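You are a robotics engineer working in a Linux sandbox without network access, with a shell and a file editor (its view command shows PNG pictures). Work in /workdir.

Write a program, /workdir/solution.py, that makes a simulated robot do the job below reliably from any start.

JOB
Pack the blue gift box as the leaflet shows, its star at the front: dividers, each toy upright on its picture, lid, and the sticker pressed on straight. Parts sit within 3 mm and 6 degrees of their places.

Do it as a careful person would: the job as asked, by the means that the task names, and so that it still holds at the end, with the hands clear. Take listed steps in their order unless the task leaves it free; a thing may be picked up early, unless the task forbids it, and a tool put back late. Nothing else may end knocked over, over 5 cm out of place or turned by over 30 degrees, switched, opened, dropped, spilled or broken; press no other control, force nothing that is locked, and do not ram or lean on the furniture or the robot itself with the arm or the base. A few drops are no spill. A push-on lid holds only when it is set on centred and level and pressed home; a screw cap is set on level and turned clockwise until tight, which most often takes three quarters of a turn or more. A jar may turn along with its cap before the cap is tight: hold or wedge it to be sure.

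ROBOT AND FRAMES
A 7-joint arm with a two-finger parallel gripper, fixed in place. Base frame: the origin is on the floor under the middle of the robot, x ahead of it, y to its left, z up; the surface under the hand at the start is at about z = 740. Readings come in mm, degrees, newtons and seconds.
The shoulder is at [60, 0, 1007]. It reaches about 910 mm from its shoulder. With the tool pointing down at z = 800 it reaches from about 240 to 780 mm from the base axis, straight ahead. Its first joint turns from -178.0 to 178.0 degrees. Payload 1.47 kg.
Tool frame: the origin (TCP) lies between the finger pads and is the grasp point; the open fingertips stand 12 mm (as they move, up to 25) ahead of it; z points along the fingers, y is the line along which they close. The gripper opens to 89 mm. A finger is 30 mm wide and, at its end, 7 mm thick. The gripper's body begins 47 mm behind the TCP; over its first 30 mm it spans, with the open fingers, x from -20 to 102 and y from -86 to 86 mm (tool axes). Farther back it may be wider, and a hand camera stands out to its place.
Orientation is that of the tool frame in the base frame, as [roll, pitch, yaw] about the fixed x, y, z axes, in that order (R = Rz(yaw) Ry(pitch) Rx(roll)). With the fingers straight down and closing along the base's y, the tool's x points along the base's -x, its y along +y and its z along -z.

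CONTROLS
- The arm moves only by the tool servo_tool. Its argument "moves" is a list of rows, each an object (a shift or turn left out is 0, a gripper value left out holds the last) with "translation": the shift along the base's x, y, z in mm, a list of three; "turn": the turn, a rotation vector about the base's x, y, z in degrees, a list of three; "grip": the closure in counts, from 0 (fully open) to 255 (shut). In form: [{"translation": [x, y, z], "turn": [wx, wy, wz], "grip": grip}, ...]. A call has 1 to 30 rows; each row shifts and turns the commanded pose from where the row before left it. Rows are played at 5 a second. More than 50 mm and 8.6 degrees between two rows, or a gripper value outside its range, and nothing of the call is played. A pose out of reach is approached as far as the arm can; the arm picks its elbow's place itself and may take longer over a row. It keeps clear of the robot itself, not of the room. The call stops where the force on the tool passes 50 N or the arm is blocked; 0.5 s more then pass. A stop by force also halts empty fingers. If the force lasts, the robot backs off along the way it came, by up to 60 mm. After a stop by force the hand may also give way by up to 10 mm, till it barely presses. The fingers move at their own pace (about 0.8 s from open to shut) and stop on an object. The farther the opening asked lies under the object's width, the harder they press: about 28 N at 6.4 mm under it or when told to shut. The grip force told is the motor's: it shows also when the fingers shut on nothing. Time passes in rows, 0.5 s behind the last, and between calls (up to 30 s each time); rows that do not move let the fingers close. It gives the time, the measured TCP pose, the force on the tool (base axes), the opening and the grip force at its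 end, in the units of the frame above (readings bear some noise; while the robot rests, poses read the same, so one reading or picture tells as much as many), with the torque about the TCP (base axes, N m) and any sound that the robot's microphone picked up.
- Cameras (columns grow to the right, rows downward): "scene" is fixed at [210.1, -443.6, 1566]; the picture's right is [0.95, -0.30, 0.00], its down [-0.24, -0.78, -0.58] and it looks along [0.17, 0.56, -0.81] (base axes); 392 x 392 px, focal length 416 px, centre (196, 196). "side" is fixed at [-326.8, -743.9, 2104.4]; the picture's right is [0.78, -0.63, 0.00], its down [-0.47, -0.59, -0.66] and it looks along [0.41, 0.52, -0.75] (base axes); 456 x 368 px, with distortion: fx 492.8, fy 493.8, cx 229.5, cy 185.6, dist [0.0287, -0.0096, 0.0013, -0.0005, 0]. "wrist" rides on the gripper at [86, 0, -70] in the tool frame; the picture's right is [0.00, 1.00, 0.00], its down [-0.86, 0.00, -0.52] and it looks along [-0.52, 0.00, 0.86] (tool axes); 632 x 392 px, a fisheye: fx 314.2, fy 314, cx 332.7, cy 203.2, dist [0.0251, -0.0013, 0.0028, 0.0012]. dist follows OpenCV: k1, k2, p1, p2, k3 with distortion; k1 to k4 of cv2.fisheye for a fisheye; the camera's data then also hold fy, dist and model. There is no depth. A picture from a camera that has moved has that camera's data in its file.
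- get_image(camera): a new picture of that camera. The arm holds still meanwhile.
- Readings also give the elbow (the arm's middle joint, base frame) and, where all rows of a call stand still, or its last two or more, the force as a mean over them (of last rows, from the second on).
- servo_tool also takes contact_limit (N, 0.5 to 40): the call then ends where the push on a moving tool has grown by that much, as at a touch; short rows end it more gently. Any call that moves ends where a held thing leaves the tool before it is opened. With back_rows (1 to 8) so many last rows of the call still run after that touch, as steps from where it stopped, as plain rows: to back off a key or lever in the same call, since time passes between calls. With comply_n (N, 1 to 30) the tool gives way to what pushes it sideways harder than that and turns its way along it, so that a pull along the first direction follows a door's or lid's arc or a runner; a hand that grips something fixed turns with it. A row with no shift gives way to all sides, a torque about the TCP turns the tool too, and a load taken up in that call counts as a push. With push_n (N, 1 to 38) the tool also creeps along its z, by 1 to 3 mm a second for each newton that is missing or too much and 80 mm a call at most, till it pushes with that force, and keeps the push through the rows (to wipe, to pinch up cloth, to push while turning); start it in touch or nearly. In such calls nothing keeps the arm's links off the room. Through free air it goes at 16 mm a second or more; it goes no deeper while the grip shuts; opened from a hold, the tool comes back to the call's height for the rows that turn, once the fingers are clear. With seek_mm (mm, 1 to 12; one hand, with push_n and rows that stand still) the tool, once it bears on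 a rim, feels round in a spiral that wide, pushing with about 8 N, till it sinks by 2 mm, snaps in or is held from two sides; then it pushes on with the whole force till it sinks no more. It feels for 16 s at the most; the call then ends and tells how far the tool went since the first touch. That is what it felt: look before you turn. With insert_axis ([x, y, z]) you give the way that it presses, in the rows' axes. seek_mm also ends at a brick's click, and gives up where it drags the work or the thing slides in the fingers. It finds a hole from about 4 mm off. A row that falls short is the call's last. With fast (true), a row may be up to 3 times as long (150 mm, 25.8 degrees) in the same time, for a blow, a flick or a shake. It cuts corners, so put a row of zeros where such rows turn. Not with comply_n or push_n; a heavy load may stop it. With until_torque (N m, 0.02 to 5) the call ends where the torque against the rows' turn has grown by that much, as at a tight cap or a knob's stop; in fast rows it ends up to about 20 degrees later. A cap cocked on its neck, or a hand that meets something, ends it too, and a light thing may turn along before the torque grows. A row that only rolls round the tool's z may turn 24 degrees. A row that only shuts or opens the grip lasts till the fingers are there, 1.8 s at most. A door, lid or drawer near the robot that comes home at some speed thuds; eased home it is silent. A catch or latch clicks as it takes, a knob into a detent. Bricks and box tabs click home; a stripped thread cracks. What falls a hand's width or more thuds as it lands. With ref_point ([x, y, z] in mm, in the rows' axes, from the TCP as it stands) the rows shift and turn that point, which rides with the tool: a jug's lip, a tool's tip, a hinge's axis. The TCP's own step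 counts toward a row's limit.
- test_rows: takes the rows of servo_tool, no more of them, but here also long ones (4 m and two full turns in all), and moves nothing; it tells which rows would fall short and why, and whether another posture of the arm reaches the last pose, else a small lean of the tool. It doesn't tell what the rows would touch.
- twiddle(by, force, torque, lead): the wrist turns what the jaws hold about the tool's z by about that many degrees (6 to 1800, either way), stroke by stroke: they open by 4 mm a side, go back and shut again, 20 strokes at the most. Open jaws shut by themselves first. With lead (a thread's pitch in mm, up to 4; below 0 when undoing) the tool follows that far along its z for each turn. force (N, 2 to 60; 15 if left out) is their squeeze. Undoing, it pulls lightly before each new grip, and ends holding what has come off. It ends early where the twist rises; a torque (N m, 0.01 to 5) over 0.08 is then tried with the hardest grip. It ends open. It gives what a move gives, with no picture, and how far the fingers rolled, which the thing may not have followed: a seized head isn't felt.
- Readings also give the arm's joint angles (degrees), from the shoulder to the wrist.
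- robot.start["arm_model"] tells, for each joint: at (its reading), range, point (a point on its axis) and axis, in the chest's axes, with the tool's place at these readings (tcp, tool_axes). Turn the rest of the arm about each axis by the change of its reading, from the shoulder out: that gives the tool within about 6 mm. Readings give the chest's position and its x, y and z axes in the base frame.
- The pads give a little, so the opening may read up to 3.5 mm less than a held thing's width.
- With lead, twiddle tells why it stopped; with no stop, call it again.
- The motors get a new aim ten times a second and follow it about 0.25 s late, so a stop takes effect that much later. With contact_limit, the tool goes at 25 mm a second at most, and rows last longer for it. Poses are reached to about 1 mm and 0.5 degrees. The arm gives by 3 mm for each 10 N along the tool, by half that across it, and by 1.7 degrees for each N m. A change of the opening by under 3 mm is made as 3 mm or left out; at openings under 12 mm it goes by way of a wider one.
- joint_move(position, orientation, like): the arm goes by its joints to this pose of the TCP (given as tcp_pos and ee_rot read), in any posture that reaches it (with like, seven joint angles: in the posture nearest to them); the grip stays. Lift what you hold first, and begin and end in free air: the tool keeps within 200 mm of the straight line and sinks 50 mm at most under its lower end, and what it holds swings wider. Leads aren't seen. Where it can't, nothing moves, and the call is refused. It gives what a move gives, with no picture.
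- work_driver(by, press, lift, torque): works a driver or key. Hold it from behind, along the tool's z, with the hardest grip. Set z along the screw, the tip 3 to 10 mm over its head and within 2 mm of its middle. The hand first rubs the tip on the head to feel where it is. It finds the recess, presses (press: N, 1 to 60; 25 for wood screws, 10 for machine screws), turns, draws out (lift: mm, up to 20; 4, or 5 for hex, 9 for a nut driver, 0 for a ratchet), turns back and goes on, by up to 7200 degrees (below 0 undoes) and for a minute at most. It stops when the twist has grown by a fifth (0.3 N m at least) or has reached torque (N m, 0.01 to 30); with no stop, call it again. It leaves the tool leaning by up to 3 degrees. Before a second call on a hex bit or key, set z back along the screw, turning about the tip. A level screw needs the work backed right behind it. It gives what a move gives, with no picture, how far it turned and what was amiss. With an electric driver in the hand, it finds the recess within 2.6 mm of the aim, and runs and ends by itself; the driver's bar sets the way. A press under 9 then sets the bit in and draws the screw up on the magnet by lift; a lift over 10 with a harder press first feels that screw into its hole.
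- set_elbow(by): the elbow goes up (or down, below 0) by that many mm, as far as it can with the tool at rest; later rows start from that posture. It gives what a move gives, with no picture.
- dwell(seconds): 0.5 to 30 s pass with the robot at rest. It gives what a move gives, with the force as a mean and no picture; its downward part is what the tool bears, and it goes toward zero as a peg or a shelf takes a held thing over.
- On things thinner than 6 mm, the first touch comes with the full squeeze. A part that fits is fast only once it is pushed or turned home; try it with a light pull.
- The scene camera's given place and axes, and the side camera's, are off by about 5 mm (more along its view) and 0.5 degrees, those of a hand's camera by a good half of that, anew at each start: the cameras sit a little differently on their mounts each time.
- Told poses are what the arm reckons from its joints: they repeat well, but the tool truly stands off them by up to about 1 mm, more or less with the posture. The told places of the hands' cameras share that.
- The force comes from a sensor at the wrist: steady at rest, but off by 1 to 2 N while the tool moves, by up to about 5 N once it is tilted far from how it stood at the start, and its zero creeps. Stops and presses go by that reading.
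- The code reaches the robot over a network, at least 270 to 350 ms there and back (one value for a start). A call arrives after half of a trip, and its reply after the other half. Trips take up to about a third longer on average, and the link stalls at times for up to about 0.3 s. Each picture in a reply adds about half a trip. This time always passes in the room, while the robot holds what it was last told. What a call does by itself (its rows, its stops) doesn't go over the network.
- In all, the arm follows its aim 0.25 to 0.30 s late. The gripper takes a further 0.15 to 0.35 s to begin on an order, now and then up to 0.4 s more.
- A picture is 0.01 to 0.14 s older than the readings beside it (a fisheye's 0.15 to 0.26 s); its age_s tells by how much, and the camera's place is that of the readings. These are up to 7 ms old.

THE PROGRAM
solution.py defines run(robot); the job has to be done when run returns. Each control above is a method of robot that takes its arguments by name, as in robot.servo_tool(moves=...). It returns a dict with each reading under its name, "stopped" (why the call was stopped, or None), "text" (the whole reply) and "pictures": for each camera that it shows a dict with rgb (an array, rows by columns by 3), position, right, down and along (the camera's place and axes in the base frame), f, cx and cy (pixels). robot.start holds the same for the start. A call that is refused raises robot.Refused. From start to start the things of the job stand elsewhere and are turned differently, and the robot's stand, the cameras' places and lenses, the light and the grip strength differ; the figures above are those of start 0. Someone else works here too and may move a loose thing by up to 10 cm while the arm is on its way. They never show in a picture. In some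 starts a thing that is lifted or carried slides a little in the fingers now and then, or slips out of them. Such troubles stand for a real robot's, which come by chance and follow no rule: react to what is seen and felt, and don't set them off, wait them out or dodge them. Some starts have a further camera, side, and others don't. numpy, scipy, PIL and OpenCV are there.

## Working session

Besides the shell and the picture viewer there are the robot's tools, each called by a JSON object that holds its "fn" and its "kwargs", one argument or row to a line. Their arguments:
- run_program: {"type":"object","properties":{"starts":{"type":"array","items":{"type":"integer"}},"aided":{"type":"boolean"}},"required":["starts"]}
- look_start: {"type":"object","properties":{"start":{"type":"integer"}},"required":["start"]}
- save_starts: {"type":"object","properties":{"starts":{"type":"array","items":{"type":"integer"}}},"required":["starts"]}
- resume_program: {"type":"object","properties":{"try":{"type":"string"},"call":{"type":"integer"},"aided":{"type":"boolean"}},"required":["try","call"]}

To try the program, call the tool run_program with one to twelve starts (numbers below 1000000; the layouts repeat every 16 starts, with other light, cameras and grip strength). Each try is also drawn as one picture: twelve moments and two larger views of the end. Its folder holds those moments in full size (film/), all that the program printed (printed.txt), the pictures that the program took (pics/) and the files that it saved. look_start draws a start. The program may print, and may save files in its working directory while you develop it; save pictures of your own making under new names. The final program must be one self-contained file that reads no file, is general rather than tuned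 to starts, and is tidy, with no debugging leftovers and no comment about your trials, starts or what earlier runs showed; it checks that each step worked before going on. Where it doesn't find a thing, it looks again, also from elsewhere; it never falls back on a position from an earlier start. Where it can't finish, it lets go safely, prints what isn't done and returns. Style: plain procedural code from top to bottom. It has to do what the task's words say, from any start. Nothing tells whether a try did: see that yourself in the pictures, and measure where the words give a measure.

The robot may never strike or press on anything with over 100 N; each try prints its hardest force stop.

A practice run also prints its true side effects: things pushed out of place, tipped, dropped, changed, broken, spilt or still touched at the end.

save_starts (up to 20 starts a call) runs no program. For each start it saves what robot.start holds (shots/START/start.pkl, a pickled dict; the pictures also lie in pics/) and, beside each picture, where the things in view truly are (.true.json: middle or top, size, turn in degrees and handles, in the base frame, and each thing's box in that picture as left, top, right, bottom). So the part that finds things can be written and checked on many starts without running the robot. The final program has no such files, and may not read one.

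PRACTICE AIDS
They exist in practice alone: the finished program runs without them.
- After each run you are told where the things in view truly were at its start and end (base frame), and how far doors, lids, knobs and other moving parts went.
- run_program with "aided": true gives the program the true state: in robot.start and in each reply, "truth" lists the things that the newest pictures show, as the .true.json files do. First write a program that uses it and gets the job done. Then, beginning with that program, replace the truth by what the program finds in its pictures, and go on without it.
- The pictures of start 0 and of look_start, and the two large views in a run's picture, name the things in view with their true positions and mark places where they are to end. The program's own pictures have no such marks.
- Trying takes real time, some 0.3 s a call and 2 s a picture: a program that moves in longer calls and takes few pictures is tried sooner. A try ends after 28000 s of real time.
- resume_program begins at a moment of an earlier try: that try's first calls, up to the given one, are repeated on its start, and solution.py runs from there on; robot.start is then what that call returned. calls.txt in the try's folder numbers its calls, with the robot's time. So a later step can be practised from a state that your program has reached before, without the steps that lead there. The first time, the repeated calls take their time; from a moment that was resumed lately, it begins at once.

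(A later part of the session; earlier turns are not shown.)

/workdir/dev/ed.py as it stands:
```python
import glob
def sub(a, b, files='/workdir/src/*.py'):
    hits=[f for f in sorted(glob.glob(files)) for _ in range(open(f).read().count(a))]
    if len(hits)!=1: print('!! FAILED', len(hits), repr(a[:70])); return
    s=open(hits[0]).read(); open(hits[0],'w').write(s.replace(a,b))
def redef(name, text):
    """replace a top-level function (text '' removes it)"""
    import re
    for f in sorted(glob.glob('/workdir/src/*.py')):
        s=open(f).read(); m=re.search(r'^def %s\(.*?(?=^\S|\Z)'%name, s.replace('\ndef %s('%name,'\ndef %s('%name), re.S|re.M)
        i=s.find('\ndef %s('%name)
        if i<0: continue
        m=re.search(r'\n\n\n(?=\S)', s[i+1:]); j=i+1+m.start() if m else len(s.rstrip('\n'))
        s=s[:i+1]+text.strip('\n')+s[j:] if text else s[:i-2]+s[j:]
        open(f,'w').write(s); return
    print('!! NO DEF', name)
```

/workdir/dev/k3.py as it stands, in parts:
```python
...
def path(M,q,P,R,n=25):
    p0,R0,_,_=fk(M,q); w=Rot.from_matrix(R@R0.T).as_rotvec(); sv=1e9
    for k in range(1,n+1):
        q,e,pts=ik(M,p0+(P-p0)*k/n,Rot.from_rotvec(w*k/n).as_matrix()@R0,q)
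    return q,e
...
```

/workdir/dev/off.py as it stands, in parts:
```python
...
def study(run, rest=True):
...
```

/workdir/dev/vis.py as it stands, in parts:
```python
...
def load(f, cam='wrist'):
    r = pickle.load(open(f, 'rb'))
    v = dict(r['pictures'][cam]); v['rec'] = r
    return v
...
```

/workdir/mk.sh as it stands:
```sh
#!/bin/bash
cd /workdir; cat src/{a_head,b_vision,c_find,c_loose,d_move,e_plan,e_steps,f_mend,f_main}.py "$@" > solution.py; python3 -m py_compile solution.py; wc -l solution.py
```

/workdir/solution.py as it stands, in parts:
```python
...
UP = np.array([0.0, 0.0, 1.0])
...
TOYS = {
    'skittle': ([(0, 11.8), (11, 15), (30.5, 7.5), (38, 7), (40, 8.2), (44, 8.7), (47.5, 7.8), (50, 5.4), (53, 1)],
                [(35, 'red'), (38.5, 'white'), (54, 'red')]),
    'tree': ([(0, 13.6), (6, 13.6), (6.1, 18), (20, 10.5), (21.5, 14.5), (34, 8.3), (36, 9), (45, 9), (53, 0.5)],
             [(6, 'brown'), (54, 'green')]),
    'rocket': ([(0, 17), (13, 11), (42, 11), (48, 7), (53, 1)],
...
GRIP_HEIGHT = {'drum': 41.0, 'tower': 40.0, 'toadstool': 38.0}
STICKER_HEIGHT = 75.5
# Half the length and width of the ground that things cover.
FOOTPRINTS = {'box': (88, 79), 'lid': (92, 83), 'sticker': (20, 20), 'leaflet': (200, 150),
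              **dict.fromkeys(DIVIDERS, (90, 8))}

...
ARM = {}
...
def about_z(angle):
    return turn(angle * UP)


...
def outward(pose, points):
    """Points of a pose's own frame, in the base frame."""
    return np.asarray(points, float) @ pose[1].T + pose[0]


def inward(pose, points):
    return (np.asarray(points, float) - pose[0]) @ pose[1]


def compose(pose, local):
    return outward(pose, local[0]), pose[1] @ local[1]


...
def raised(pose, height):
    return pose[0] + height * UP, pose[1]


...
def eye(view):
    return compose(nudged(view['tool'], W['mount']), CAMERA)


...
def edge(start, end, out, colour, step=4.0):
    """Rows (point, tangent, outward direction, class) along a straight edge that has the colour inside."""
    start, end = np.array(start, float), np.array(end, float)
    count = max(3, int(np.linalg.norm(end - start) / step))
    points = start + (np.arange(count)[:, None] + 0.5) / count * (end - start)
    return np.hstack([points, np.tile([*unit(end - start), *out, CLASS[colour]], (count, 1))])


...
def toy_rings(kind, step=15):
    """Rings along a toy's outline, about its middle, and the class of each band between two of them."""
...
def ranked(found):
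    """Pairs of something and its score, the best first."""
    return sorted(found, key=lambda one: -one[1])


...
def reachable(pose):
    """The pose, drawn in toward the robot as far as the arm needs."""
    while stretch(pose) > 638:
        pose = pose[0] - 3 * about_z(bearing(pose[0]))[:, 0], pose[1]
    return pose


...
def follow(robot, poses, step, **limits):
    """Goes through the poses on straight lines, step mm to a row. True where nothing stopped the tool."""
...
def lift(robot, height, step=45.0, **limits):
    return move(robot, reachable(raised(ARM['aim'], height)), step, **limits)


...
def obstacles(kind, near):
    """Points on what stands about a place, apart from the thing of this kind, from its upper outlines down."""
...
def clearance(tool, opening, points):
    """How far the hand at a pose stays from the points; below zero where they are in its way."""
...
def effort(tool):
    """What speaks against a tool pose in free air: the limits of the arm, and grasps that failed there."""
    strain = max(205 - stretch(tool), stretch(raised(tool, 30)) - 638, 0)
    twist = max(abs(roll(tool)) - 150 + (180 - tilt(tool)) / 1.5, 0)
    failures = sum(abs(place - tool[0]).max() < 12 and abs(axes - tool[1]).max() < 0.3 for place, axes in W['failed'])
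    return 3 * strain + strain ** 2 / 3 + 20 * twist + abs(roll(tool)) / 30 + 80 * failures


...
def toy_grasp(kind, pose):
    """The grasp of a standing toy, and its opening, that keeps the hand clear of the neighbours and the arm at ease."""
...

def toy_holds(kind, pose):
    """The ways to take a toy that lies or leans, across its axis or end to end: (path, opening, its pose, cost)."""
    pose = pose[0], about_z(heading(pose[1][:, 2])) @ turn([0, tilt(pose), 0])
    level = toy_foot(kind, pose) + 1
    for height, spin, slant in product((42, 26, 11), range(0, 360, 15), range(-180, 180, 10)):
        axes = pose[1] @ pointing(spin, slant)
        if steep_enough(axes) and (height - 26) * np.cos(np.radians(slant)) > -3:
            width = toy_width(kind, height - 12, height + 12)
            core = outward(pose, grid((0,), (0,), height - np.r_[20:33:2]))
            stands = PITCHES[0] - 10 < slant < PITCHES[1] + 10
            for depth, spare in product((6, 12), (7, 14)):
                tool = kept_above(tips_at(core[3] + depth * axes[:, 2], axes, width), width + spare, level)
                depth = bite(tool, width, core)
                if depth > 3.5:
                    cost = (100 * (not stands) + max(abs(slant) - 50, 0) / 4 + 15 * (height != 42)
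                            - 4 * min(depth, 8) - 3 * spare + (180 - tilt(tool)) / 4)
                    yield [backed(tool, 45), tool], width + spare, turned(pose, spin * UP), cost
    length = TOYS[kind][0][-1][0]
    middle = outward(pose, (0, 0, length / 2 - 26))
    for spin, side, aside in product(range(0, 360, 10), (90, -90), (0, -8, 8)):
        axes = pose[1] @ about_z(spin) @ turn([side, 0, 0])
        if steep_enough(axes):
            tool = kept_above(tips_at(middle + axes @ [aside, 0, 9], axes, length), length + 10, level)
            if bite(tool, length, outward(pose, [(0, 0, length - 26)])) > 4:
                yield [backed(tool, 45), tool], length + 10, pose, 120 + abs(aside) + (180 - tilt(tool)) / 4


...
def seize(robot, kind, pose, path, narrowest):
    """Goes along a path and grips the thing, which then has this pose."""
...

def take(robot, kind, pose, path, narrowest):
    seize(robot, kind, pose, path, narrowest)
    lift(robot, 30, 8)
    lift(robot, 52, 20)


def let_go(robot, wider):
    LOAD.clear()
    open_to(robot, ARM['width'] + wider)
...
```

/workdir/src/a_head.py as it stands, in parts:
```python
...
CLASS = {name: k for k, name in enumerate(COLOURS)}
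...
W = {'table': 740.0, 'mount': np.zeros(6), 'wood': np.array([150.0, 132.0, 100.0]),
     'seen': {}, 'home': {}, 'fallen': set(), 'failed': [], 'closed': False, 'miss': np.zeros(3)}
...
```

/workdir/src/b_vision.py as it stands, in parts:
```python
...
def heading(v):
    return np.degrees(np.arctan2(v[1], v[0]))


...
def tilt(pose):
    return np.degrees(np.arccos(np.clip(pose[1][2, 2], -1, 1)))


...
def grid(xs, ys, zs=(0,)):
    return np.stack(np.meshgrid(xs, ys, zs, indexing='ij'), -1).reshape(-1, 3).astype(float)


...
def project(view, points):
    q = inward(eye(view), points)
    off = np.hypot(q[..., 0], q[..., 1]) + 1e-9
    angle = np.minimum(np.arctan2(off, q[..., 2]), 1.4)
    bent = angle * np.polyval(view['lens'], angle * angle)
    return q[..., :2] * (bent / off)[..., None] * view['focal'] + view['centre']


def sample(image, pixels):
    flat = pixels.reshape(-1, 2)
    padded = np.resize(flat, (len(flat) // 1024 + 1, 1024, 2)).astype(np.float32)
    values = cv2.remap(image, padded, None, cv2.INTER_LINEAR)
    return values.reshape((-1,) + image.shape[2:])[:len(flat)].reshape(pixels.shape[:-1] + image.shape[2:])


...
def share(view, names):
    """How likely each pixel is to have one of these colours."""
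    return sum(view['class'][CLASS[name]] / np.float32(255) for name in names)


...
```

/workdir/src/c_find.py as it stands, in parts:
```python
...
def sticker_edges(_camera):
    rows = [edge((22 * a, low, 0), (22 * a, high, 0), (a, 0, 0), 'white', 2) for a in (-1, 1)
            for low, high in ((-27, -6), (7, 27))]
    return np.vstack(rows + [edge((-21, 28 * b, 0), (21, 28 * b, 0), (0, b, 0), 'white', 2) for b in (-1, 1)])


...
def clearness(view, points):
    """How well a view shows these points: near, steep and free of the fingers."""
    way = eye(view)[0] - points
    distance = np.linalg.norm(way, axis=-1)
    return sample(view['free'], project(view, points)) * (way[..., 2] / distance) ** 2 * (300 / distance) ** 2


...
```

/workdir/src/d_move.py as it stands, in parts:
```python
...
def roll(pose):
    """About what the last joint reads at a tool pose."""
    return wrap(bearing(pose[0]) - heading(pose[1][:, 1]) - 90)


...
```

```bash
cd /workdir && cat src/c_find.py; cat dev/b71.py; cat dev/off.py
```

```text
# ---------------------------------------------------------------- models

def lid_edges(camera):
    rows = [block_outline((-92, -83, 0), (92, 83, 22), 'blue', camera)]
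    for a in (-1, 1):
        for b in (-1, 1):
            rows.append(edge((a * 8.25, b * 25, 22), (a * 8.25, b * 80, 22), (-a, 0, 0), 'blue'))
            rows.append(edge((a * 58, b * 8.25, 22), (a * 89, b * 8.25, 22), (0, -b, 0), 'blue'))
    rows = np.vstack(rows)
    return rows[(abs(rows[:, 0]) > 8) & (abs(rows[:, 1]) > 8)]


def box_edges(camera):
    if W['closed']:
        rows = lid_edges(camera - 44 * UP)
        return rows[rows[:, 2] > 1] + np.append(44 * UP, np.zeros(7))
    rows = block_outline((-88, -79, 0), (88, 79, 62), 'blue', camera)
    # The foot of a wall lies in shade and hardly looks blue, so it is found by where the table's wood begins.
    foot = rows[:, 2] < 30
    rows[foot, 6:9], rows[foot, 9] = -rows[foot, 6:9], CLASS['wood']
    walls = zip(map(about_z, (0, 90, 180, 270)), (82, 73, 82, 73), (76, 85, 76, 85))
    return np.vstack([rows] + [edge(axes @ [-half, aside, 62], axes @ [half, aside, 62], -axes[:, 1], 'blue')
                               for axes, half, aside in walls if camera @ axes[:, 1] > aside])


def divider_edges(kind, camera):
    """The rim of a divider's top edge, about the middle of that edge. From close by, only the camera's end of it."""
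    length, colour, _ = DIVIDERS[kind]
    end = length / 2
    rows = [edge((1 - end, 1.5 * side, 0), (end - 1, 1.5 * side, 0), (0, side, 0), colour, 2) for side in (-1, 1)]
    rows += [edge((side * end, -0.8, 0), (side * end, 0.8, 0), (side, 0, 0), colour, 0.16) for side in (-1, 1)]
    rows = np.vstack(rows)
    return rows if camera[2] > 130 else rows[rows[:, 0] * np.sign(camera[0]) > end - 10]


def plate_edges(kind, pose, camera):
    """The outline of a divider that lies at about this pose, as far as nothing hides it."""
    length, colour, _ = DIVIDERS[kind]
    rows = block_outline((-length / 2, -1.5, -36), (length / 2, 1.5, 0), colour, camera, 2)
    points = outward(pose, rows[:, :3])
    return rows[unhidden(outward(pose, camera), points, points, kind, 4) | (np.arange(len(rows)) == 0)]


def sticker_edges(_camera):
    rows = [edge((22 * a, low, 0), (22 * a, high, 0), (a, 0, 0), 'white', 2) for a in (-1, 1)
            for low, high in ((-27, -6), (7, 27))]
    return np.vstack(rows + [edge((-21, 28 * b, 0), (21, 28 * b, 0), (0, b, 0), 'white', 2) for b in (-1, 1)])


def laid_edges(camera):
    """On the lid the sticker ends where the blue begins; its printed frame can't be taken for that."""
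    rows = sticker_edges(camera)
    return np.hstack([rows[:, :6], -rows[:, 6:9], np.full((len(rows), 1), CLASS['blue'])])


def flat_end_edges(camera):
    """The part of the sticker that lies flat while the fingers still hold the rest."""
    rows = laid_edges(camera)
    return rows[rows[:, 1] > 0]


def free_end_edges(camera):
    """The sticker's end as it slopes down to the lid, about the middle of its free edge."""
    rows = laid_edges(camera)
    rows = rows[rows[:, 1] > 12] - 28 * np.eye(10)[1]
    return np.hstack([(rows[:, :9].reshape(-1, 3) @ turn([25, 0, 0])).reshape(-1, 9), rows[:, 9:]])


def frame_marks(x, y):
    return np.vstack([grid(np.arange(-x, x, 3), (-y, y)), grid((-x, x), np.arange(-y, y, 3))])


def pattern(kind):
    """How a thing looks from above: a height, the span of yaws, and (marks, classes, weight) terms."""
    if kind == 'box' and W['closed']:
        return 65, *pattern('lid')[1:]
    if kind == 'box':
        return 55, 180, [(frame_marks(86, 77), ['blue'], 0.6),
                         (grid(range(-60, 61, 6), range(-54, 55, 6)), ['white'], 0.5)]
    if kind == 'lid':
        cross = np.vstack([grid(range(-84, 85, 3), (-3, 3)), grid((-3, 3), range(-75, 76, 3))])
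        quarters = grid(np.r_[-84:-17:6, 18:85:6], np.r_[-78:-17:6, 18:79:6])
        return 22, 180, [(quarters, ['blue'], 0.6), (cross, ['yellow'], 0.4), (frame_marks(102, 93), ['blue'], -0.4)]
    if kind == 'sticker':
        feeder = np.vstack([grid(range(-39, 40, 6), range(36, 80, 6)), grid((-39, -30, 30, 39), range(12, 36, 6))])
        return STICKER_HEIGHT, 360, [(frame_marks(18, 24), ['white', 'pink'], 0.4), (feeder, ['dark'], 0.4),
                                     (grid(range(-12, 13, 3), range(-21, -2, 3)), ['pink'], 0.6),
                                     (grid((-33, 33), range(-27, -8, 3)), ['white'], -0.3)]
    if kind == 'leaflet':
        xs = range(-200, 201, 6)
        sheet, foot = grid(xs, range(6, 120, 6)), grid(xs, (3, 6, 9))
        table = np.vstack([grid(xs, (-12, -9, -6)), grid(np.r_[-245:-215:3, 215:245:3], (0, 6, 12))])
        return 0, 360, [(sheet, ['white', 'blue'], 0.6), (sheet, ['blue'], 5.0), (foot, ['white'], 0.6),
                        (table, ['wood'], 0.8)]
    if kind in DIVIDERS:
        length, colour, _ = DIVIDERS[kind]
        xs = np.arange(6 - length / 2, length / 2 - 5, 3)
        return 41, 180, [(grid(xs, (0,)), [colour], 1.0), (grid(xs, (-12, 12)), ['white', 'blue', 'dark'], -1.0),
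                         (grid(xs, (-6, 6)), [colour], -0.4),
                         (grid((-length / 2 - 8, length / 2 + 8), (0,)), [colour], -0.2)]
    colours = sorted({colour for _, colour in TOYS[kind][1]})
    disc, ring = grid(range(-15, 16, 3), range(-15, 16, 3)), frame_marks(33, 33)
    terms = [(disc, [colour], 8.0) for colour in main_colours(kind)]
    return 26, 1, terms + [(disc, colours, 0.6), (ring, colours, -0.6), (ring, ['wood'], 0.6)]


# ---------------------------------------------------------------- searching

def ranked(found):
    """Pairs of something and its score, the best first."""
    return sorted(found, key=lambda one: -one[1])


def clearness(view, points):
    """How well a view shows these points: near, steep and free of the fingers."""
    way = eye(view)[0] - points
    distance = np.linalg.norm(way, axis=-1)
    return sample(view['free'], project(view, points)) * (way[..., 2] / distance) ** 2 * (300 / distance) ** 2


def best_views(views, point, count):
    spots = point + grid((-25, 0, 25), (-25, 0, 25))
    rated = [(view, clearness(view, spots)) for view in views]
    return [view for view, _ in ranked((view, clear.min() + clear.mean() / 10) for view, clear in rated)[:count]]


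def scan(views, kind, count, taken=()):
    """The likeliest places of a thing on a plan of the table that is made from the views."""
    height, span, terms = pattern(kind)
    xs = np.arange(-840, 840, 3.0)
    plan = grid(xs + 60, xs, (W['table'] + height,)).reshape(len(xs), len(xs), 3)
    layers, total = np.zeros((len(terms), len(xs), len(xs)), np.float32), 1e-4
    for view in views:
        trust, pixels = clearness(view, plan) ** 3, project(view, plan)
        total = total + trust
        for layer, (_, names, _) in zip(layers, terms):
            layer += trust * sample(share(view, names), pixels)
    layers = [cv2.GaussianBlur(np.float32(layer / total), (0, 0), 0.5) for layer in layers]
    best, yaws = np.full(plan.shape[:2], -1.0), np.zeros(plan.shape[:2])
    for yaw in np.arange(0, span, 2.5 if kind in DIVIDERS else 6):
        score = 0
        for (marks, _, weight), layer in zip(terms, layers):
            cells = np.round(marks @ about_z(yaw).T / 3).astype(int)[:, :2]
            half = abs(cells).max()
            kernel = np.zeros((2 * half + 1,) * 2, np.float32)
            np.add.at(kernel, tuple((cells + half).T), weight / len(marks))
            score = score + np.minimum(cv2.filter2D(layer, -1, kernel), 1 if weight <= 1 else 0.6 / (len(terms) - 3))
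        yaws[score > best] = yaw
        best = np.maximum(best, score)
    best[np.hypot(xs[:, None], xs) > 840] = -1
    for pose, half in taken:
        best[(abs(inward(pose, plan)[..., :2]) < half).all(-1)] = -1
    found = []
    for _ in range(count):
        i, j = np.unravel_index(best.argmax(), best.shape)
        found.append(((plan[i, j].copy(), about_z(yaws[i, j])), best[i, j]))
        near = abs(inward(found[-1][0], plan))
        best[(near[..., 0] < (120 if kind in DIVIDERS else 27)) & (near[..., 1] < 27)] = -1
    return found


def within_box(place):
    return (abs(inward(W['seen']['box'], place)[:2]) < (85, 76)).all()


def refit_toy(view, kind, pose):
    rough, agreement = fit_toy([view], kind, pose, (15, 15, 0, 0, 0, 0))
    if agreement > 0.25 and apart(rough, pose)[0] > 6:
        return rough
    pose, roundness = centre_toy(view, kind, pose)
    return pose if roundness > 0.42 and (agreement > 0.25 or within_box(pose[0])) else None


def refit_divider(view, kind, pose):
    """Its two ends tell where a standing divider is along its length, and whether it is down in its rack."""
    model = partial(divider_edges, kind)
    pose, agreement = ranked(fit_edges([view], model, (outward(pose, (shift, 0, 0)), pose[1]), (15, 15, 6, 0, 0, 8), 16)
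                             for shift in sorted(range(-48, 49, 12), key=abs))[0]
    if abs(pose[0][2] - W['table'] - 41) < 4:
        pose, agreement = fit_edges([view], model, upright(*pose[0][:2], 41, heading(pose[1][:, 0])), STANDING, 8)
    return pose if agreement > 0.75 else None


def refit(view, kind, pose, spread=STANDING, reach=16):
    """The pose of a thing after fitting it to a view, or None where that doesn't show it there."""
    if kind in TOYS:
        return refit_toy(view, kind, pose)
    if kind in DIVIDERS and spread == STANDING:
        return refit_divider(view, kind, pose)
    models = {'box': box_edges, 'lid': lid_edges, 'sticker': sticker_edges,
              'laid': laid_edges, 'flat end': flat_end_edges, 'free end': free_end_edges}
    pose, agreement = fit_edges([view], models.get(kind, partial(divider_edges, kind)), pose, spread, reach)
    return pose if agreement > 0.5 else None


def seek(views, kind, taken=()):
    """Where the views show a thing on the table, the likeliest place first."""
    found = []
    for pose, score in scan(views, kind, 6 if kind in TOYS else 3, taken):
        near = best_views(views, pose[0], 2)
        if kind in TOYS:
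            fits = [fit_toy([view], kind, pose, (15, 15, 0, 0, 0, 0), 1.0) for view in near]
            pose, agreement = ranked(fits)[0]
            score = (score + agreement) / 2 - 0.13
        elif kind in ('box', 'lid') and score > 0.45:
            base = outward(pose, (0, 0, W['table'] - pose[0][2]))
            fits = [fit_edges(near, box_edges if kind == 'box' else lid_edges, (base, pose[1] @ about_z(yaw)),
                              (15, 15, 2, 0, 0, 8), 14) for yaw in (0, 90)]
            pose, score = ranked(fits)[0]
        elif kind == 'sticker':
            score = min(score, fit_edges(near, sticker_edges, pose, (15, 15, 2, 0, 0, 8), 10)[1] - 0.2)
        if score > 0.3:
            found.append((pose, score))
    return ranked(found)


def match(view, points, classes):
    """For each set of points, how well their colours agree with the view, from -1 to 1."""
    pixels = project(view, points)
    gain = np.full(pixels.shape[:-1], -1.0)
    for k in np.unique(classes):
        gain[..., classes == k] += 2 * chance(view, k, pixels[..., classes == k, :])
    weight = np.where(classes == CLASS['white'], 0.4, 1.0)
    return gain * sample(view['free'], pixels) @ weight / weight.sum()


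def floor_picture(kind):
    """Marks on a toy's picture, about the middle of its cell, and their classes."""
    outline, bands = TOYS[kind]
    spots = grid(range(-18, 19), range(1, 53))
    spots = spots[abs(spots[:, 0]) < np.interp(spots[:, 1], *np.array(outline).T, right=0)]
    band = np.searchsorted([top for top, _ in bands], spots[:, 1])
    return (spots - [0, 26.5, 0]) * 0.735 + 4 * UP, np.array([CLASS[colour] for _, colour in bands])[band]


def read_floor(views, box):
    """The box's pose with its star at the front, and the cell whose picture shows each toy."""
    floor_view = best_views(views, box[0], 1)[0]
    readings = []
    for yaw in (0, 180):
        pose = box[0], box[1] @ about_z(yaw)
        scores = [match(floor_view, outward(pose, [marks + [x, y, 0] for x, y in CELLS]), classes)
                  for marks, classes in map(floor_picture, TOYS)]
        _, cells = linear_sum_assignment(scores, maximize=True)
        star = outward(pose, grid(range(-4, 5, 2), (-79,), range(24, 43, 2)))
        shown = [sample(share(view, ['yellow']) * view['free'], project(view, star)).mean()
                 for view in views if inward(pose, eye(view)[0])[1] < -160]
        readings.append((np.array(scores)[range(9), cells].mean() + max(shown, default=0), pose, cells))
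    _, pose, cells = max(readings, key=lambda reading: reading[0])
    return pose, {kind: CELLS[cell] for cell, kind in sorted(zip(cells, TOYS))}
import sys; sys.path.insert(0,'/workdir/dev')
from off import *
for run in sys.argv[1:]:
    study(run,False); W['closed']=True; fs=files(run); v=V(fs[-1])
    best=None
    for dx in (-8,0,8):
        for dy in (0,10):
            b=W['seen']['box']; r=S.fit_edges([v],S.box_edges,(b[0]+[dx,dy,0],b[1]),S.STANDING,20)
            if best is None or r[1]>best[1]: best=r
    place=S.sticker_place(best[0]); p,q=S.fit_edges([v],S.laid_edges,place,S.STANDING,16)
    rows=S.laid_edges(0); pts,pix,nor,n=S.find_edges(v,p,rows,3); e=((S.project(v,S.outward(p,pts))-pix)*nor).sum(1)
    sx=abs(pts[:,0])>21.9; print(run,'%.2f'%best[1],'q %.2f'%q,'px out: sides %.2f ends %.2f'%(e[sx].mean(),e[~sx].mean()),flush=True)
import sys, json, glob, numpy as np, cv2
sys.path.insert(0,'/workdir'); import solution as S; W=S.W
np.set_printoptions(precision=1,suppress=True)
def V(f,w=88.8):
    p=json.load(open(f[:-3]+'json')); p['rgb']=cv2.imread(f)[:,:,::-1].copy(); return S.make_view(p,w)
def files(run): return sorted(glob.glob(f'/workdir/runs/{run}/pics/*_wrist.png'))
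def study(run, rest=True):
    W.pop('cast',0); W['mount']=np.zeros(6); W['seen'].clear(); W['home'].clear(); W['closed']=False
    fs=files(run)[1:]
    W['survey']=[V(f) for f in fs[:6]]; box=S.seek(W['survey'],'box',[])[0][0]; views=[V(f) for f in fs[6:12]]
    box,a=S.fit_edges(views,S.box_edges,box,(15,15,5,0,0,5,4,4,4,.4,.4,.4),16); W['mount']=np.zeros(6)
    box,a=S.fit_edges(views,S.box_edges,S.raised(box,740-box[0][2]),(15,15,0,0,0,5,4,4,4,.4,.4,.4),16)
    W['seen']['box'],W['cells']=S.read_floor(views+W['survey'],box)
    if rest:
        W['seen']['leaflet']=S.nudged(S.scan(views+W['survey'],'leaflet',1)[0][0],150*np.eye(6)[1])
        for kind in ['lid','sticker',*S.TOYS,*S.DIVIDERS]:
            f=S.seek(W['survey']+(views if kind in S.TOYS else []),kind,S.footprints(kind)); W['seen'][kind]=W['home'][kind]=f[0][0]
    return views
```

```bash
cd /workdir && cp -r src src_bak11 && cd dev && python3 - <<'E'
from ed import *
sub("""    rows = sticker_edges(camera)
    return np.hstack([rows[:, :6], -rows[:, 6:9], np.full((len(rows), 1), CLASS['blue'])])""",
"""    rows = sticker_edges(camera)
    points, ways, normals = rows[:, :3], rows[:, 3:6], rows[:, 6:9]
    return np.hstack([points + 0.4 * normals, ways, -normals, np.full((len(rows), 1), CLASS['blue'])])""")
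E
cd .. && ./mk.sh && ls runs | tail -18 && for r in $(ls runs | tail -8); do python3 dev/b71.py $r & done; wait
```

```text
2003 solution.py
114_start1059
115_start1059
115_start1062
115_start1064
115_start1065
115_start1066
115_start1067
115_start1068
115_start1069
116_start1068
117_start1070
117_start1071
117_start1072
117_start1073
117_start1074
117_start1075
117_start1076
117_start1077
117_start1071 0.99 q 1.00 px out: sides -0.21 ends -0.13
117_start1073 0.99 q 1.00 px out: sides -0.38 ends -0.23
117_start1074 0.92 q 1.00 px out: sides -0.13 ends -0.01
117_start1075 0.98 q 1.00 px out: sides -0.13 ends 0.09
117_start1076 0.99 q 1.00 px out: sides -0.01 ends 0.13
117_start1077 0.98 q 1.00 px out: sides -0.12 ends -0.16
117_start1072 0.00 q 0.00 px out: sides nan ends nan
117_start1070 0.98 q 1.00 px out: sides 0.19 ends 0.33
/workdir/dev/b71.py:12: RuntimeWarning: Mean of empty slice.
  sx=abs(pts[:,0])>21.9; print(run,'%.2f'%best[1],'q %.2f'%q,'px out: sides %.2f ends %.2f'%(e[sx].mean(),e[~sx].mean()),flush=True)
numpy/_core/_methods.py:144: RuntimeWarning: invalid value encountered in scalar divide
  ret = ret.dtype.type(ret / rcount)
```

```bash
cd /workdir && sed -n 1,377p src/b_vision.py | grep -n "def " ; sed -n '/^def find_edges/,/^def block_outline/p' src/b_vision.py | head -90; nproc
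```

```text
5:def turn(vector):
9:def about_z(angle):
13:def unit(v):
17:def wrap(angle):
21:def heading(v):
25:def bearing(place):
29:def tilt(pose):
33:def upright(x, y, height, yaw=0.0):
37:def outward(pose, points):
42:def inward(pose, points):
46:def compose(pose, local):
50:def inverse(pose):
54:def turned(pose, vector):
58:def raised(pose, height):
62:def apart(a, b):
67:def nudged(pose, change):
72:def grid(xs, ys, zs=(0,)):
76:def tip_reach(width):
83:def eye(view):
87:def project(view, points):
95:def sample(image, pixels):
102:def features(rgb):
107:def sharpened(rgb):
115:def finger_mask(view, width, shape):
127:def balanced(rgb, fingers):
136:def make_view(picture, width):
155:def share(view, names):
160:def chance(view, k, pixels):
167:def edge(start, end, out, colour, step=4.0):
175:def block_outline(low, high, colour, camera, step=4.0):
191:def find_edges(view, pose, rows, reach):
218:def robust_solve(residuals, x, spread, scale):
231:def fit_edges(views, model, pose, spread, reach=12):
240:    def placed(values):
245:    def residuals(values):
259:def toy_rings(kind, step=15):
269:def toy_foot(kind, pose):
274:def unhidden(camera, places, points, kind, margin):
289:def window(view, place, size):
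307:def cover(rings, classes, pose, part):
320:def main_colours(kind):
324:def likeness(views, kind, pose):
331:def fit_toy(views, kind, pose, spread, size=0.5):
340:    def worth(change):
360:def centre_toy(view, kind, pose):
def find_edges(view, pose, rows, reach):
    """Seeks each edge point up to reach pixels across its edge. Gives those found and how many are in sight."""
    points = outward(pose, rows[:, :3])
    pixels = project(view, points)
    tangent = unit(project(view, points + 0.2 * rows[:, 3:6] @ pose[1].T) - pixels)
    normal = tangent[:, ::-1] * [1, -1]
    normal *= np.sign(((project(view, points + 0.2 * rows[:, 6:9] @ pose[1].T) - pixels) * normal).sum(1))[:, None]
    steps = np.arange(-reach - 2, reach + 2.1, 0.5)
    line = pixels[:, None] + steps[:, None] * normal[:, None]
    inside = np.zeros(line.shape[:2])
    for k in np.unique(rows[:, 9]).astype(int):
        inside[rows[:, 9] == k] = chance(view, k, line[rows[:, 9] == k])
    free = sample(view['free'], line) > 0.99
    drop = (inside[:, :-8] + inside[:, 1:-7] - inside[:, 7:-1] - inside[:, 8:]) / 2 * free[:, :-8] * free[:, 8:]
    best = (drop * (1 - 0.3 * (steps[4:-4] / reach) ** 2)).argmax(1)
    found = drop[np.arange(len(rows)), best] > 0.4
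    offset = steps[4:-4][best]
    near = np.arange(-2.5, 2.6, 0.5)
    for _ in range(2):
        colours = sample(view['rgb'], pixels[:, None] + (offset[:, None] + near)[..., None] * normal[:, None])
        contrast = colours[:, :2].mean(1) - colours[:, -2:].mean(1)
        slope = np.maximum((-np.diff(colours, axis=1) * contrast[:, None]).sum(2), 0) ** 2 + 1e-9
        offset = offset + slope @ (near[1:] - 0.25) / slope.sum(1)
    in_sight = free[:, len(steps) // 2].sum()
    return rows[found, :3], (pixels + offset[:, None] * normal)[found], normal[found], in_sight


def robust_solve(residuals, x, spread, scale):
    """Gauss-Newton on pixel residuals that leaves outliers aside. spread is the prior; 0 fixes a value."""
    free = np.flatnonzero(spread)
    x = x.copy()
    for _ in range(4):
        r = residuals(x)
        slope = np.array([(residuals(x + 0.05 * np.eye(len(x))[k]) - r) / 0.05 for k in free]).T
        weight = 1 / (1 + (r / scale) ** 2) ** 2
        normal = slope.T @ (slope * weight[:, None]) + np.diag(1 / spread[free] ** 2)
        x[free] -= np.linalg.solve(normal, slope.T @ (weight * r) + x[free] / spread[free] ** 2)
    return x, residuals(x)


def fit_edges(views, model, pose, spread, reach=12):
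    """Fits a pose to edges. model(camera place) gives them; spread has six more values to fit the camera's mount.

    Gives the pose and the share of the edges in sight that agree with it.
    """
    spread = np.array(spread, float)
    mount = W['mount'].copy()
    x = np.zeros(len(spread))

    def placed(values):
        if len(values) > 6:
            W['mount'] = mount + values[6:]
        return nudged(pose, values)

    def residuals(values):
        now = placed(values)
        return np.concatenate([((project(view, outward(now, points)) - pixels) * normals).sum(1)
                               for view, (points, pixels, normals, _) in zip(views, hits)])

    for limit in (reach, reach, reach / 2, 3, 2):
        now = placed(x)
        hits = [find_edges(view, now, model(inward(now, eye(view)[0])), round(limit)) for view in views]
        x, errors = robust_solve(residuals, x, spread, limit / 2)
    return placed(x), (abs(errors) < 1.2).sum() / max(sum(hit[3] for hit in hits), 10)


# ---------------------------------------------------------------- matching colours

def toy_rings(kind, step=15):
    """Rings along a toy's outline, about its middle, and the class of each band between two of them."""
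    outline, bands = np.array(TOYS[kind][0]), TOYS[kind][1]
    tops = np.array([top for top, _ in bands])
    heights = np.union1d(outline[:, 0], tops[:-1])
    circle = np.array([about_z(angle)[:, 0] for angle in range(0, 360, step)])
    rings = np.interp(heights, *outline.T)[:, None, None] * circle + (heights - 26)[:, None, None] * UP
    return rings, [CLASS[bands[k][1]] for k in np.searchsorted(tops, heights[1:] - 0.01)]


def toy_foot(kind, pose):
    """The height of a toy's lowest point."""
    return outward(pose, toy_rings(kind)[0])[..., 2].min()


def unhidden(camera, places, points, kind, margin):
    """Which points, seen at or about places, no wall and no divider of another kind hides from a camera."""
    screens = [(compose(W['seen'][name], (about_z(yaw) @ [0, aside, height], about_z(yaw))), 2 * half + 6, height)
               for name, x, y, height in (('box', 85, 76, 62), ('lid', 90, 81, 22)) if name in W['seen']
               for yaw, half, aside in ((0, x, y), (90, y, x), (180, x, y), (270, y, x))]
    screens += [(pose, DIVIDERS[name][0], 36) for name, pose in W['seen'].items() if name in DIVIDERS and name != kind]
    clear = np.ones(len(points), bool)
2
```

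```bash
cd /workdir && cat > dev/b80.py <<'E'
import sys; sys.path.insert(0,'/workdir/dev')
from off import *
import pickle
run=sys.argv[1]
views=study(run)
pickle.dump({k:W[k] for k in ('seen','home','cells','mount')},open(f'/tmp/st_{run}.pkl','wb'))
xs=np.arange(-300,900,3.0); plan=S.grid(xs,xs,(740,)).reshape(len(xs),len(xs),3)
img=0;wood=0;total=1e-6
for v in W['survey']:
    t=S.clearness(v,plan)**3; px=S.project(v,plan); total=total+t
    img=img+t[...,None]*S.sample(v['rgb'],px); wood=wood+t*S.sample(S.share(v,['wood']),px)
img=np.clip(img/total[...,None],0,255).astype(np.uint8)[...,::-1].copy(); wood=np.uint8(np.clip(wood/total,0,1)*255)
def P(p): return (int((p[1]+300)/3),int((p[0]+300)/3))
L=W['seen']['leaflet']; cv2.line(img,P(L[0]),P(L[0]-L[1][:,1]*600),(0,0,255),1); cv2.circle(img,P([0,0]),4,(0,255,0),-1)
for k in S.TOYS: cv2.circle(img,P(W['seen'][k][0]),6,(0,255,0),1)
cv2.imwrite(f'/tmp/pl_{run}.png',np.vstack([img,np.dstack([wood]*3)]))
print(run,'leaflet',L[0],'%.0f'%S.heading(L[1][:,1]),'depths',np.sort([W['seen'][k][0]@L[1][:,1] for k in S.TOYS]))
E
(python3 dev/b80.py 117_start1072; python3 dev/b80.py 117_start1075) & (python3 dev/b80.py 115_start1068; python3 dev/b80.py 117_start1071); wait; python3 -c "
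import cv2,numpy as np
cv2.imwrite('/workdir/v/pl.png',np.hstack([cv2.imread(f'/tmp/pl_{r}.png') for r in ('117_start1072','115_start1068','117_start1075','117_start1071')]))"
```

```text
115_start1068 leaflet [813. 234. 740.] -0 depths [292.  299.5 321.  387.  412.  447.  476.  526.5 592.5]
117_start1072 leaflet [804. 183. 740.] -0 depths [276.  287.  331.5 349.  354.5 390.5 413.5 562.  591. ]
117_start1071 leaflet [762. 252. 740.] -0 depths [242.5 260.5 305.  332.  353.  359.5 374.  450.5 451. ]
117_start1075 leaflet [486.5 787.4 740. ] 42 depths [380.8 387.1 398.2 417.8 451.4 511.5 612.8 622.  689.9]
```

View /workdir/v/pl.png

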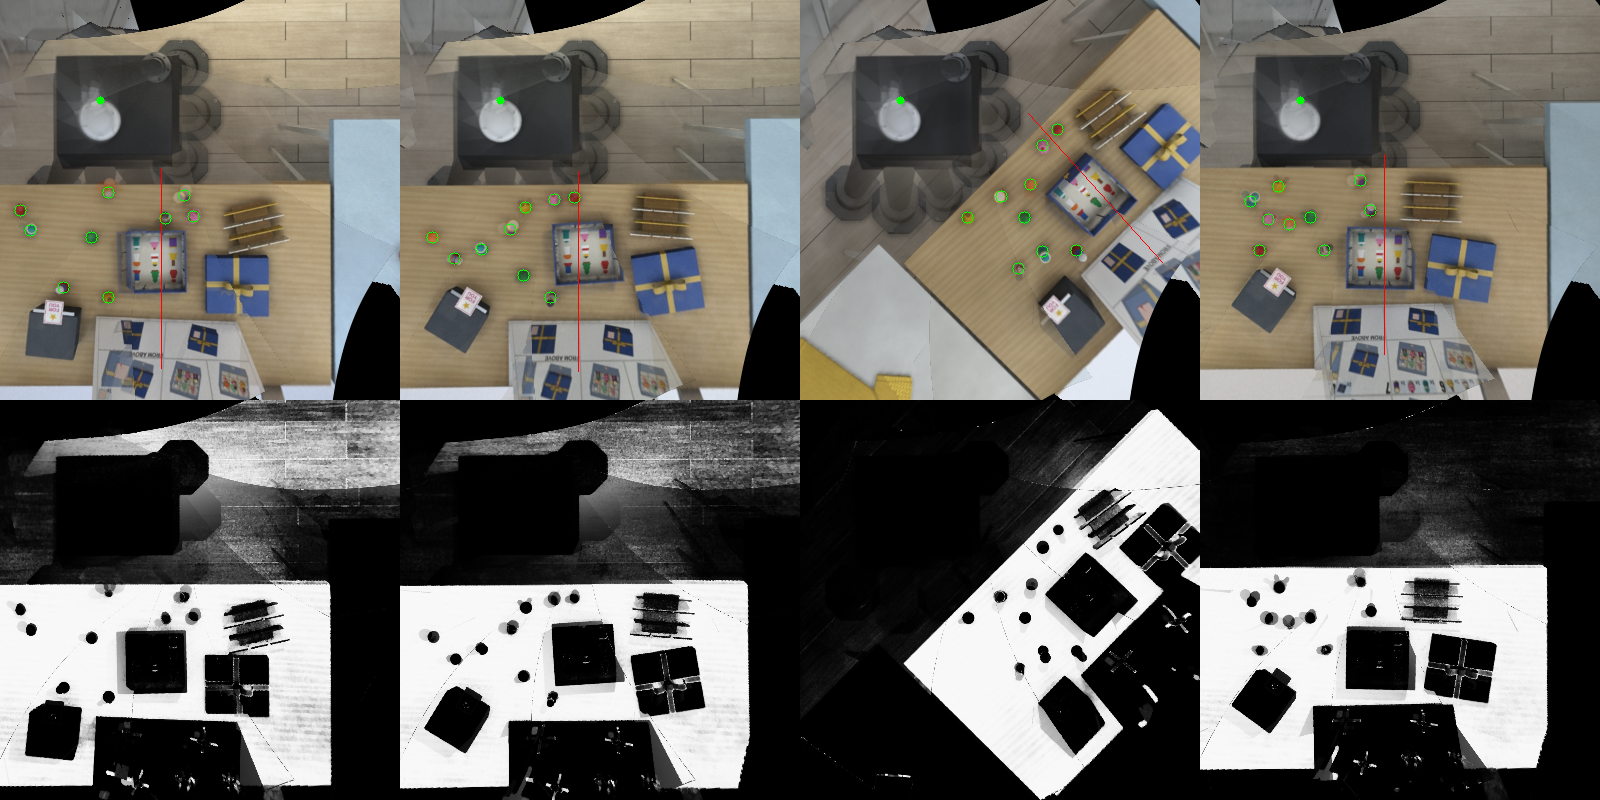

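```bash
cd /workdir/dev && python3 - <<'E'
from ed import *
sub("""STICKER_HEIGHT = 75.5
""","""STICKER_HEIGHT = 75.5
# How far in front of the leaflet the table ends.
TABLE_DEPTH = 555
""")
sub("""def toy_holds(kind, pose):""",
'''def inland(kind, pose, tool):
    """The shift that takes a held toy away from the table's edge, if it is near that, as far as the way is clear."""
    leaflet, around = W['seen']['leaflet'], obstacles(kind, pose[0])
    skin = outward(pose, toy_rings(kind, 45)[0].reshape(-1, 1, 3))
    wanted = 140 - TABLE_DEPTH - inward(leaflet, pose[0])[1]

    def room(shift):
        moved = tool[0] + shift + 7 * UP, tool[1]
        beside_toy = np.linalg.norm((skin + shift - around)[..., :2], axis=-1).min()
        return min(clearance(moved, ARM['width'], around), beside_toy, 12) - effort(moved) / 3

    options, needed = [(np.zeros(3), 0)], room(np.zeros(3)) - 1
    for angle in range(-75, 76, 15):
        way = about_z(angle) @ leaflet[1][:, 1]
        for distance in np.arange(10, min(2 * wanted, 160), 10):
            if room(distance * way) < needed:
                break
            options.append((distance * way, min(distance * way @ leaflet[1][:, 1], wanted) - distance / 5))
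    return ranked(options)[0][0]


def toy_holds(kind, pose):''')
redef('take','''def take(robot, kind, pose, path, narrowest):
    """Grips a thing and raises it. A toy rises slantwise where that takes it away from the table's edge."""
    seize(robot, kind, pose, path, narrowest)
    place, axes = grasp = ARM['aim']
    aside = inland(kind, pose, grasp) if kind in TOYS else 0
    follow(robot, [raised(grasp, 7.5), reachable((place + aside + 30 * UP, axes))], 8)
    lift(robot, 52, 20)
''')
E
cd .. && ./mk.sh && sed -n '/^def take/,/^def let_go/p' solution.py && cat > dev/b81.py <<'E'
import sys,time; sys.path.insert(0,'/workdir/dev')
from off import *
import pickle
for run in sys.argv[1:]:
    W.update(pickle.load(open(f'/tmp/st_{run}.pkl','rb')))
    img=cv2.imread(f'/tmp/pl_{run}.png')[:400]; img=cv2.resize(img,None,fx=3,fy=3)
    def P(p): return (int(p[1]+300),int(p[0]+300))
    for kind in W['cells']:
        pose=W['seen'][kind]; g,o=S.toy_grasp(kind,pose); S.ARM['width']=o-12
        t=time.process_time(); s=S.inland(kind,pose,g); L=W['seen']['leaflet']
        d=S.inward(L,pose[0])[1]+555
        print(run,kind,'edge %.0f -> %.0f'%(d,d+s@L[1][:,1]),s,'%.1fs'%(time.process_time()-t),flush=True)
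        cv2.arrowedLine(img,P(pose[0]),P(pose[0]+s),(255,255,0),2); cv2.putText(img,str(list(W['cells']).index(kind)),P(pose[0]+[0,20,0]),0,0.6,(255,255,255),2)
        W['seen'][kind]=S.compose(W['seen']['box'],(np.array([*W['cells'][kind],30]),np.eye(3)))
    cv2.imwrite(f'/tmp/ar_{run}.png',img[450:1000,:800] if '1075' not in run else img[300:850,400:1200])
E
python3 dev/b81.py 117_start1072 117_start1075 & python3 dev/b81.py 115_start1068 117_start1071; wait; python3 -c "
import cv2,numpy as np
a=[cv2.imread(f'/tmp/ar_{r}.png') for r in ('117_start1072','115_start1068','117_start1075','117_start1071')]
cv2.imwrite('/workdir/v/pl.png',np.vstack([np.hstack(a[:2]),np.hstack(a[2:])]))"
```

```text
2029 solution.py
def take(robot, kind, pose, path, narrowest):
    """Grips a thing and raises it. A toy rises slantwise where that takes it away from the table's edge."""
    seize(robot, kind, pose, path, narrowest)
    place, axes = grasp = ARM['aim']
    aside = inland(kind, pose, grasp) if kind in TOYS else 0
    follow(robot, [raised(grasp, 7.5), reachable((place + aside + 30 * UP, axes))], 8)
    lift(robot, 52, 20)


def let_go(robot, wider):
115_start1068 tree edge 269 -> 269 [0. 0. 0.] 0.0s
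117_start1072 rocket edge 313 -> 313 [0. 0. 0.] 0.0s
117_start1072 tree edge 165 -> 165 [0. 0. 0.] 0.0s
117_start1072 skittle edge 83 -> 143 [ 60.6 -35.    0. ] 0.2s
115_start1068 skittle edge 34 -> 51 [ 17.3 -10.    0. ] 0.4s
115_start1068 rocket edge 218 -> 218 [0. 0. 0.] 0.0s
115_start1068 lighthouse edge 334 -> 334 [0. 0. 0.] 0.0s
117_start1072 toadstool edge 27 -> 143 [115.9 -31.1   0. ] 0.4s
115_start1068 bell edge 63 -> 140 [77.3 20.7  0. ] 0.4s
117_start1072 lighthouse edge 106 -> 114 [ 8.7 -5.   0. ] 0.2s
115_start1068 tower edge 189 -> 189 [0. 0. 0.] 0.0s
117_start1072 bell edge 342 -> 342 [0. 0. 0.] 0.0s
117_start1072 tower edge 142 -> 142 [0. 0. 0.] 0.0s
115_start1068 cupcake edge 42 -> 119 [ 77.8 -77.8   0. ] 0.4s
115_start1068 drum edge 129 -> 139 [10. -0.  0.] 0.1s
117_start1072 cupcake edge 100 -> 139 [38.6 10.4  0. ] 0.6s
115_start1068 toadstool edge 154 -> 154 [0. 0. 0.] 0.0s
117_start1071 rocket edge 125 -> 142 [ 17.3 -10.    0. ] 0.1s
117_start1071 tree edge 146 -> 146 [0. 0. 0.] 0.0s
117_start1072 drum edge 38 -> 142 [103.9  60.    0. ] 0.6s
117_start1071 skittle edge 244 -> 244 [0. 0. 0.] 0.0s
117_start1071 toadstool edge 167 -> 167 [0. 0. 0.] 0.0s
117_start1075 rocket edge 357 -> 357 [0. 0. 0.] 0.0s
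117_start1071 lighthouse edge 244 -> 244 [0. 0. 0.] 0.0s
117_start1075 tree edge 178 -> 178 [0. 0. 0.] 0.0s
117_start1071 bell edge 54 -> 140 [86.9 23.3  0. ] 0.4s
117_start1071 tower edge 98 -> 138 [40. -0.  0.] 0.2s
117_start1075 skittle edge 47 -> 115 [62.4 31.8  0. ] 0.6s
117_start1071 cupcake edge 153 -> 153 [0. 0. 0.] 0.0s
117_start1075 toadstool edge 118 -> 138 [14.9 13.4  0. ] 0.2s
117_start1075 lighthouse edge 279 -> 279 [0. 0. 0.] 0.0s
117_start1071 drum edge 36 -> 136 [100.  -0.   0.] 0.6s
117_start1075 bell edge 65 -> 142 [71.3 36.3  0. ] 0.4s
117_start1075 tower edge 289 -> 289 [0. 0. 0.] 0.0s
117_start1075 cupcake edge 54 -> 121 [62.4 31.8  0. ] 0.8s
117_start1075 drum edge 84 -> 142 [53.5 27.2  0. ] 0.5s
```

View /workdir/v/pl.png

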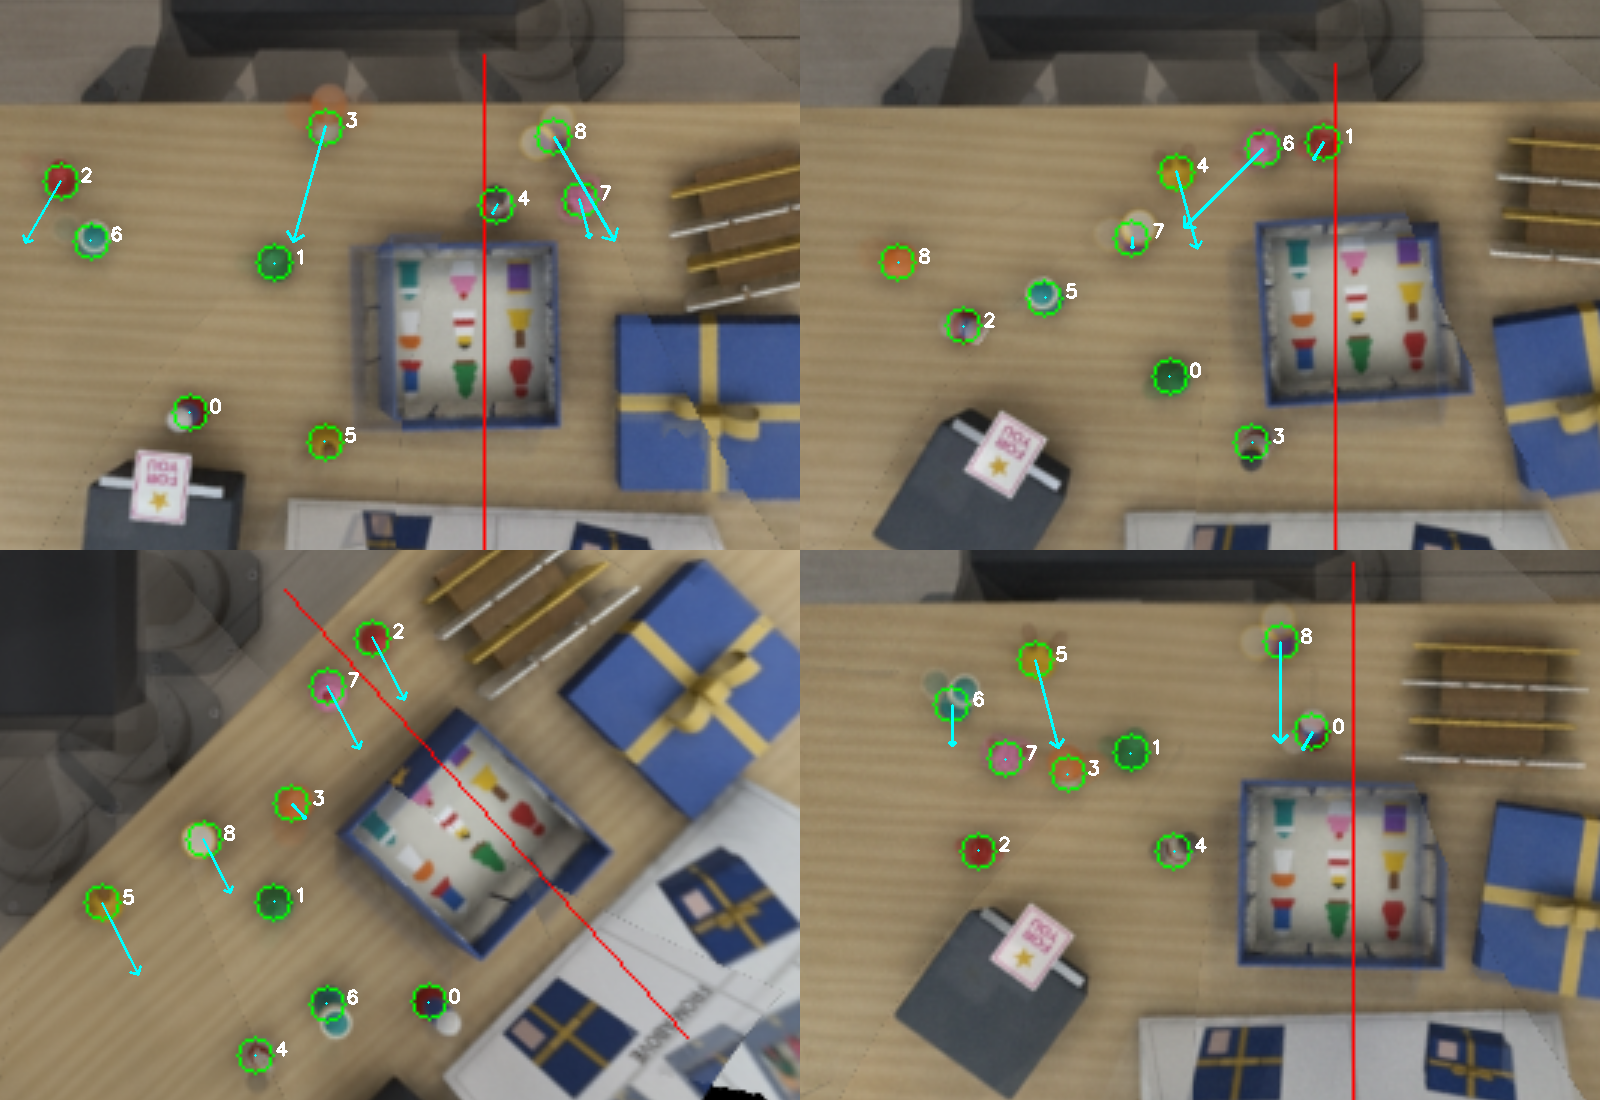

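```bash
cd /workdir && cat > dev/b82.py <<'E'
import sys,time; sys.path.insert(0,'/workdir/dev')
from off import *
import pickle
W.update(pickle.load(open(f'/tmp/st_115_start1068.pkl','rb')))
kind='skittle'; pose=W['seen'][kind]; g,o=S.toy_grasp(kind,pose); ar=S.obstacles(kind,pose[0])
print(g[0],S.heading(g[1][:,1]),S.tilt(g),S.roll(g),o)
for ang in (-30,0,30):
  for d in (0,10,20,30,40,60):
    s=S.about_z(ang)[:,0]*d; m=(g[0]+s+7*S.UP,g[1]); print(ang,d,'%.1f %.1f %.1f'%(S.clearance(m,o-12,ar),S.effort(m),np.linalg.norm((ar-pose[0]-s)[:,:2],axis=1).min()-15))
E
python3 dev/b82.py
```

```text
[292.  223.5 802.9] -40.65038324179334 179.99999914622634 -5.418678464806391 31.275
-30 0 27.1 0.2 29.3
-30 10 21.6 0.2 23.7
-30 20 13.3 0.3 20.1
-30 30 5.1 0.3 15.6
-30 40 -0.5 0.4 7.3
-30 60 -11.5 0.5 -9.0
0 0 27.1 0.2 29.3
0 10 19.8 0.2 28.8
0 20 9.8 0.3 20.4
0 30 0.8 0.3 10.4
0 40 -4.1 0.3 0.5
0 60 -14.0 0.4 -13.3
30 0 27.1 0.2 29.3
30 10 20.8 0.2 31.3
30 20 11.8 0.2 22.3
30 30 2.9 0.2 13.3
30 40 -1.8 0.2 4.3
30 60 -14.8 0.3 -13.2
```

```bash
cd /workdir && python3 - <<'E'
import sys; sys.path.insert(0,'/workdir/dev')
from off import *
import pickle
d=pickle.load(open(f'/tmp/st_115_start1068.pkl','rb'))
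for k,p in d['seen'].items(): print(k,p[0],'%.0f'%S.heading(p[1][:,0]))
E
```

```text
box [424.6 251.3 740. ] -86
leaflet [813. 234. 740.] -90
lid [531.2 494.  743.9] 99
sticker [582.  -78.  815.5] -120
skittle [292.  223.5 766. ] 0
tree [526.5  69.5 766. ] 0
rocket [ 476.  -136.5  766. ] 0
bell [321.   76.5 766. ] 0
lighthouse [592.5 152.  766. ] 0
toadstool [ 412. -202.  766.] 0
drum [387.   32.5 766. ] 0
cupcake [299.5 162.5 766. ] 0
tower [447.  -54.5 766. ] 0
back divider [327. 480. 781.] 85
front divider [396. 477. 781.] 85
right divider [360. 477. 781.] 88
left divider [294. 483. 781.] 85
```

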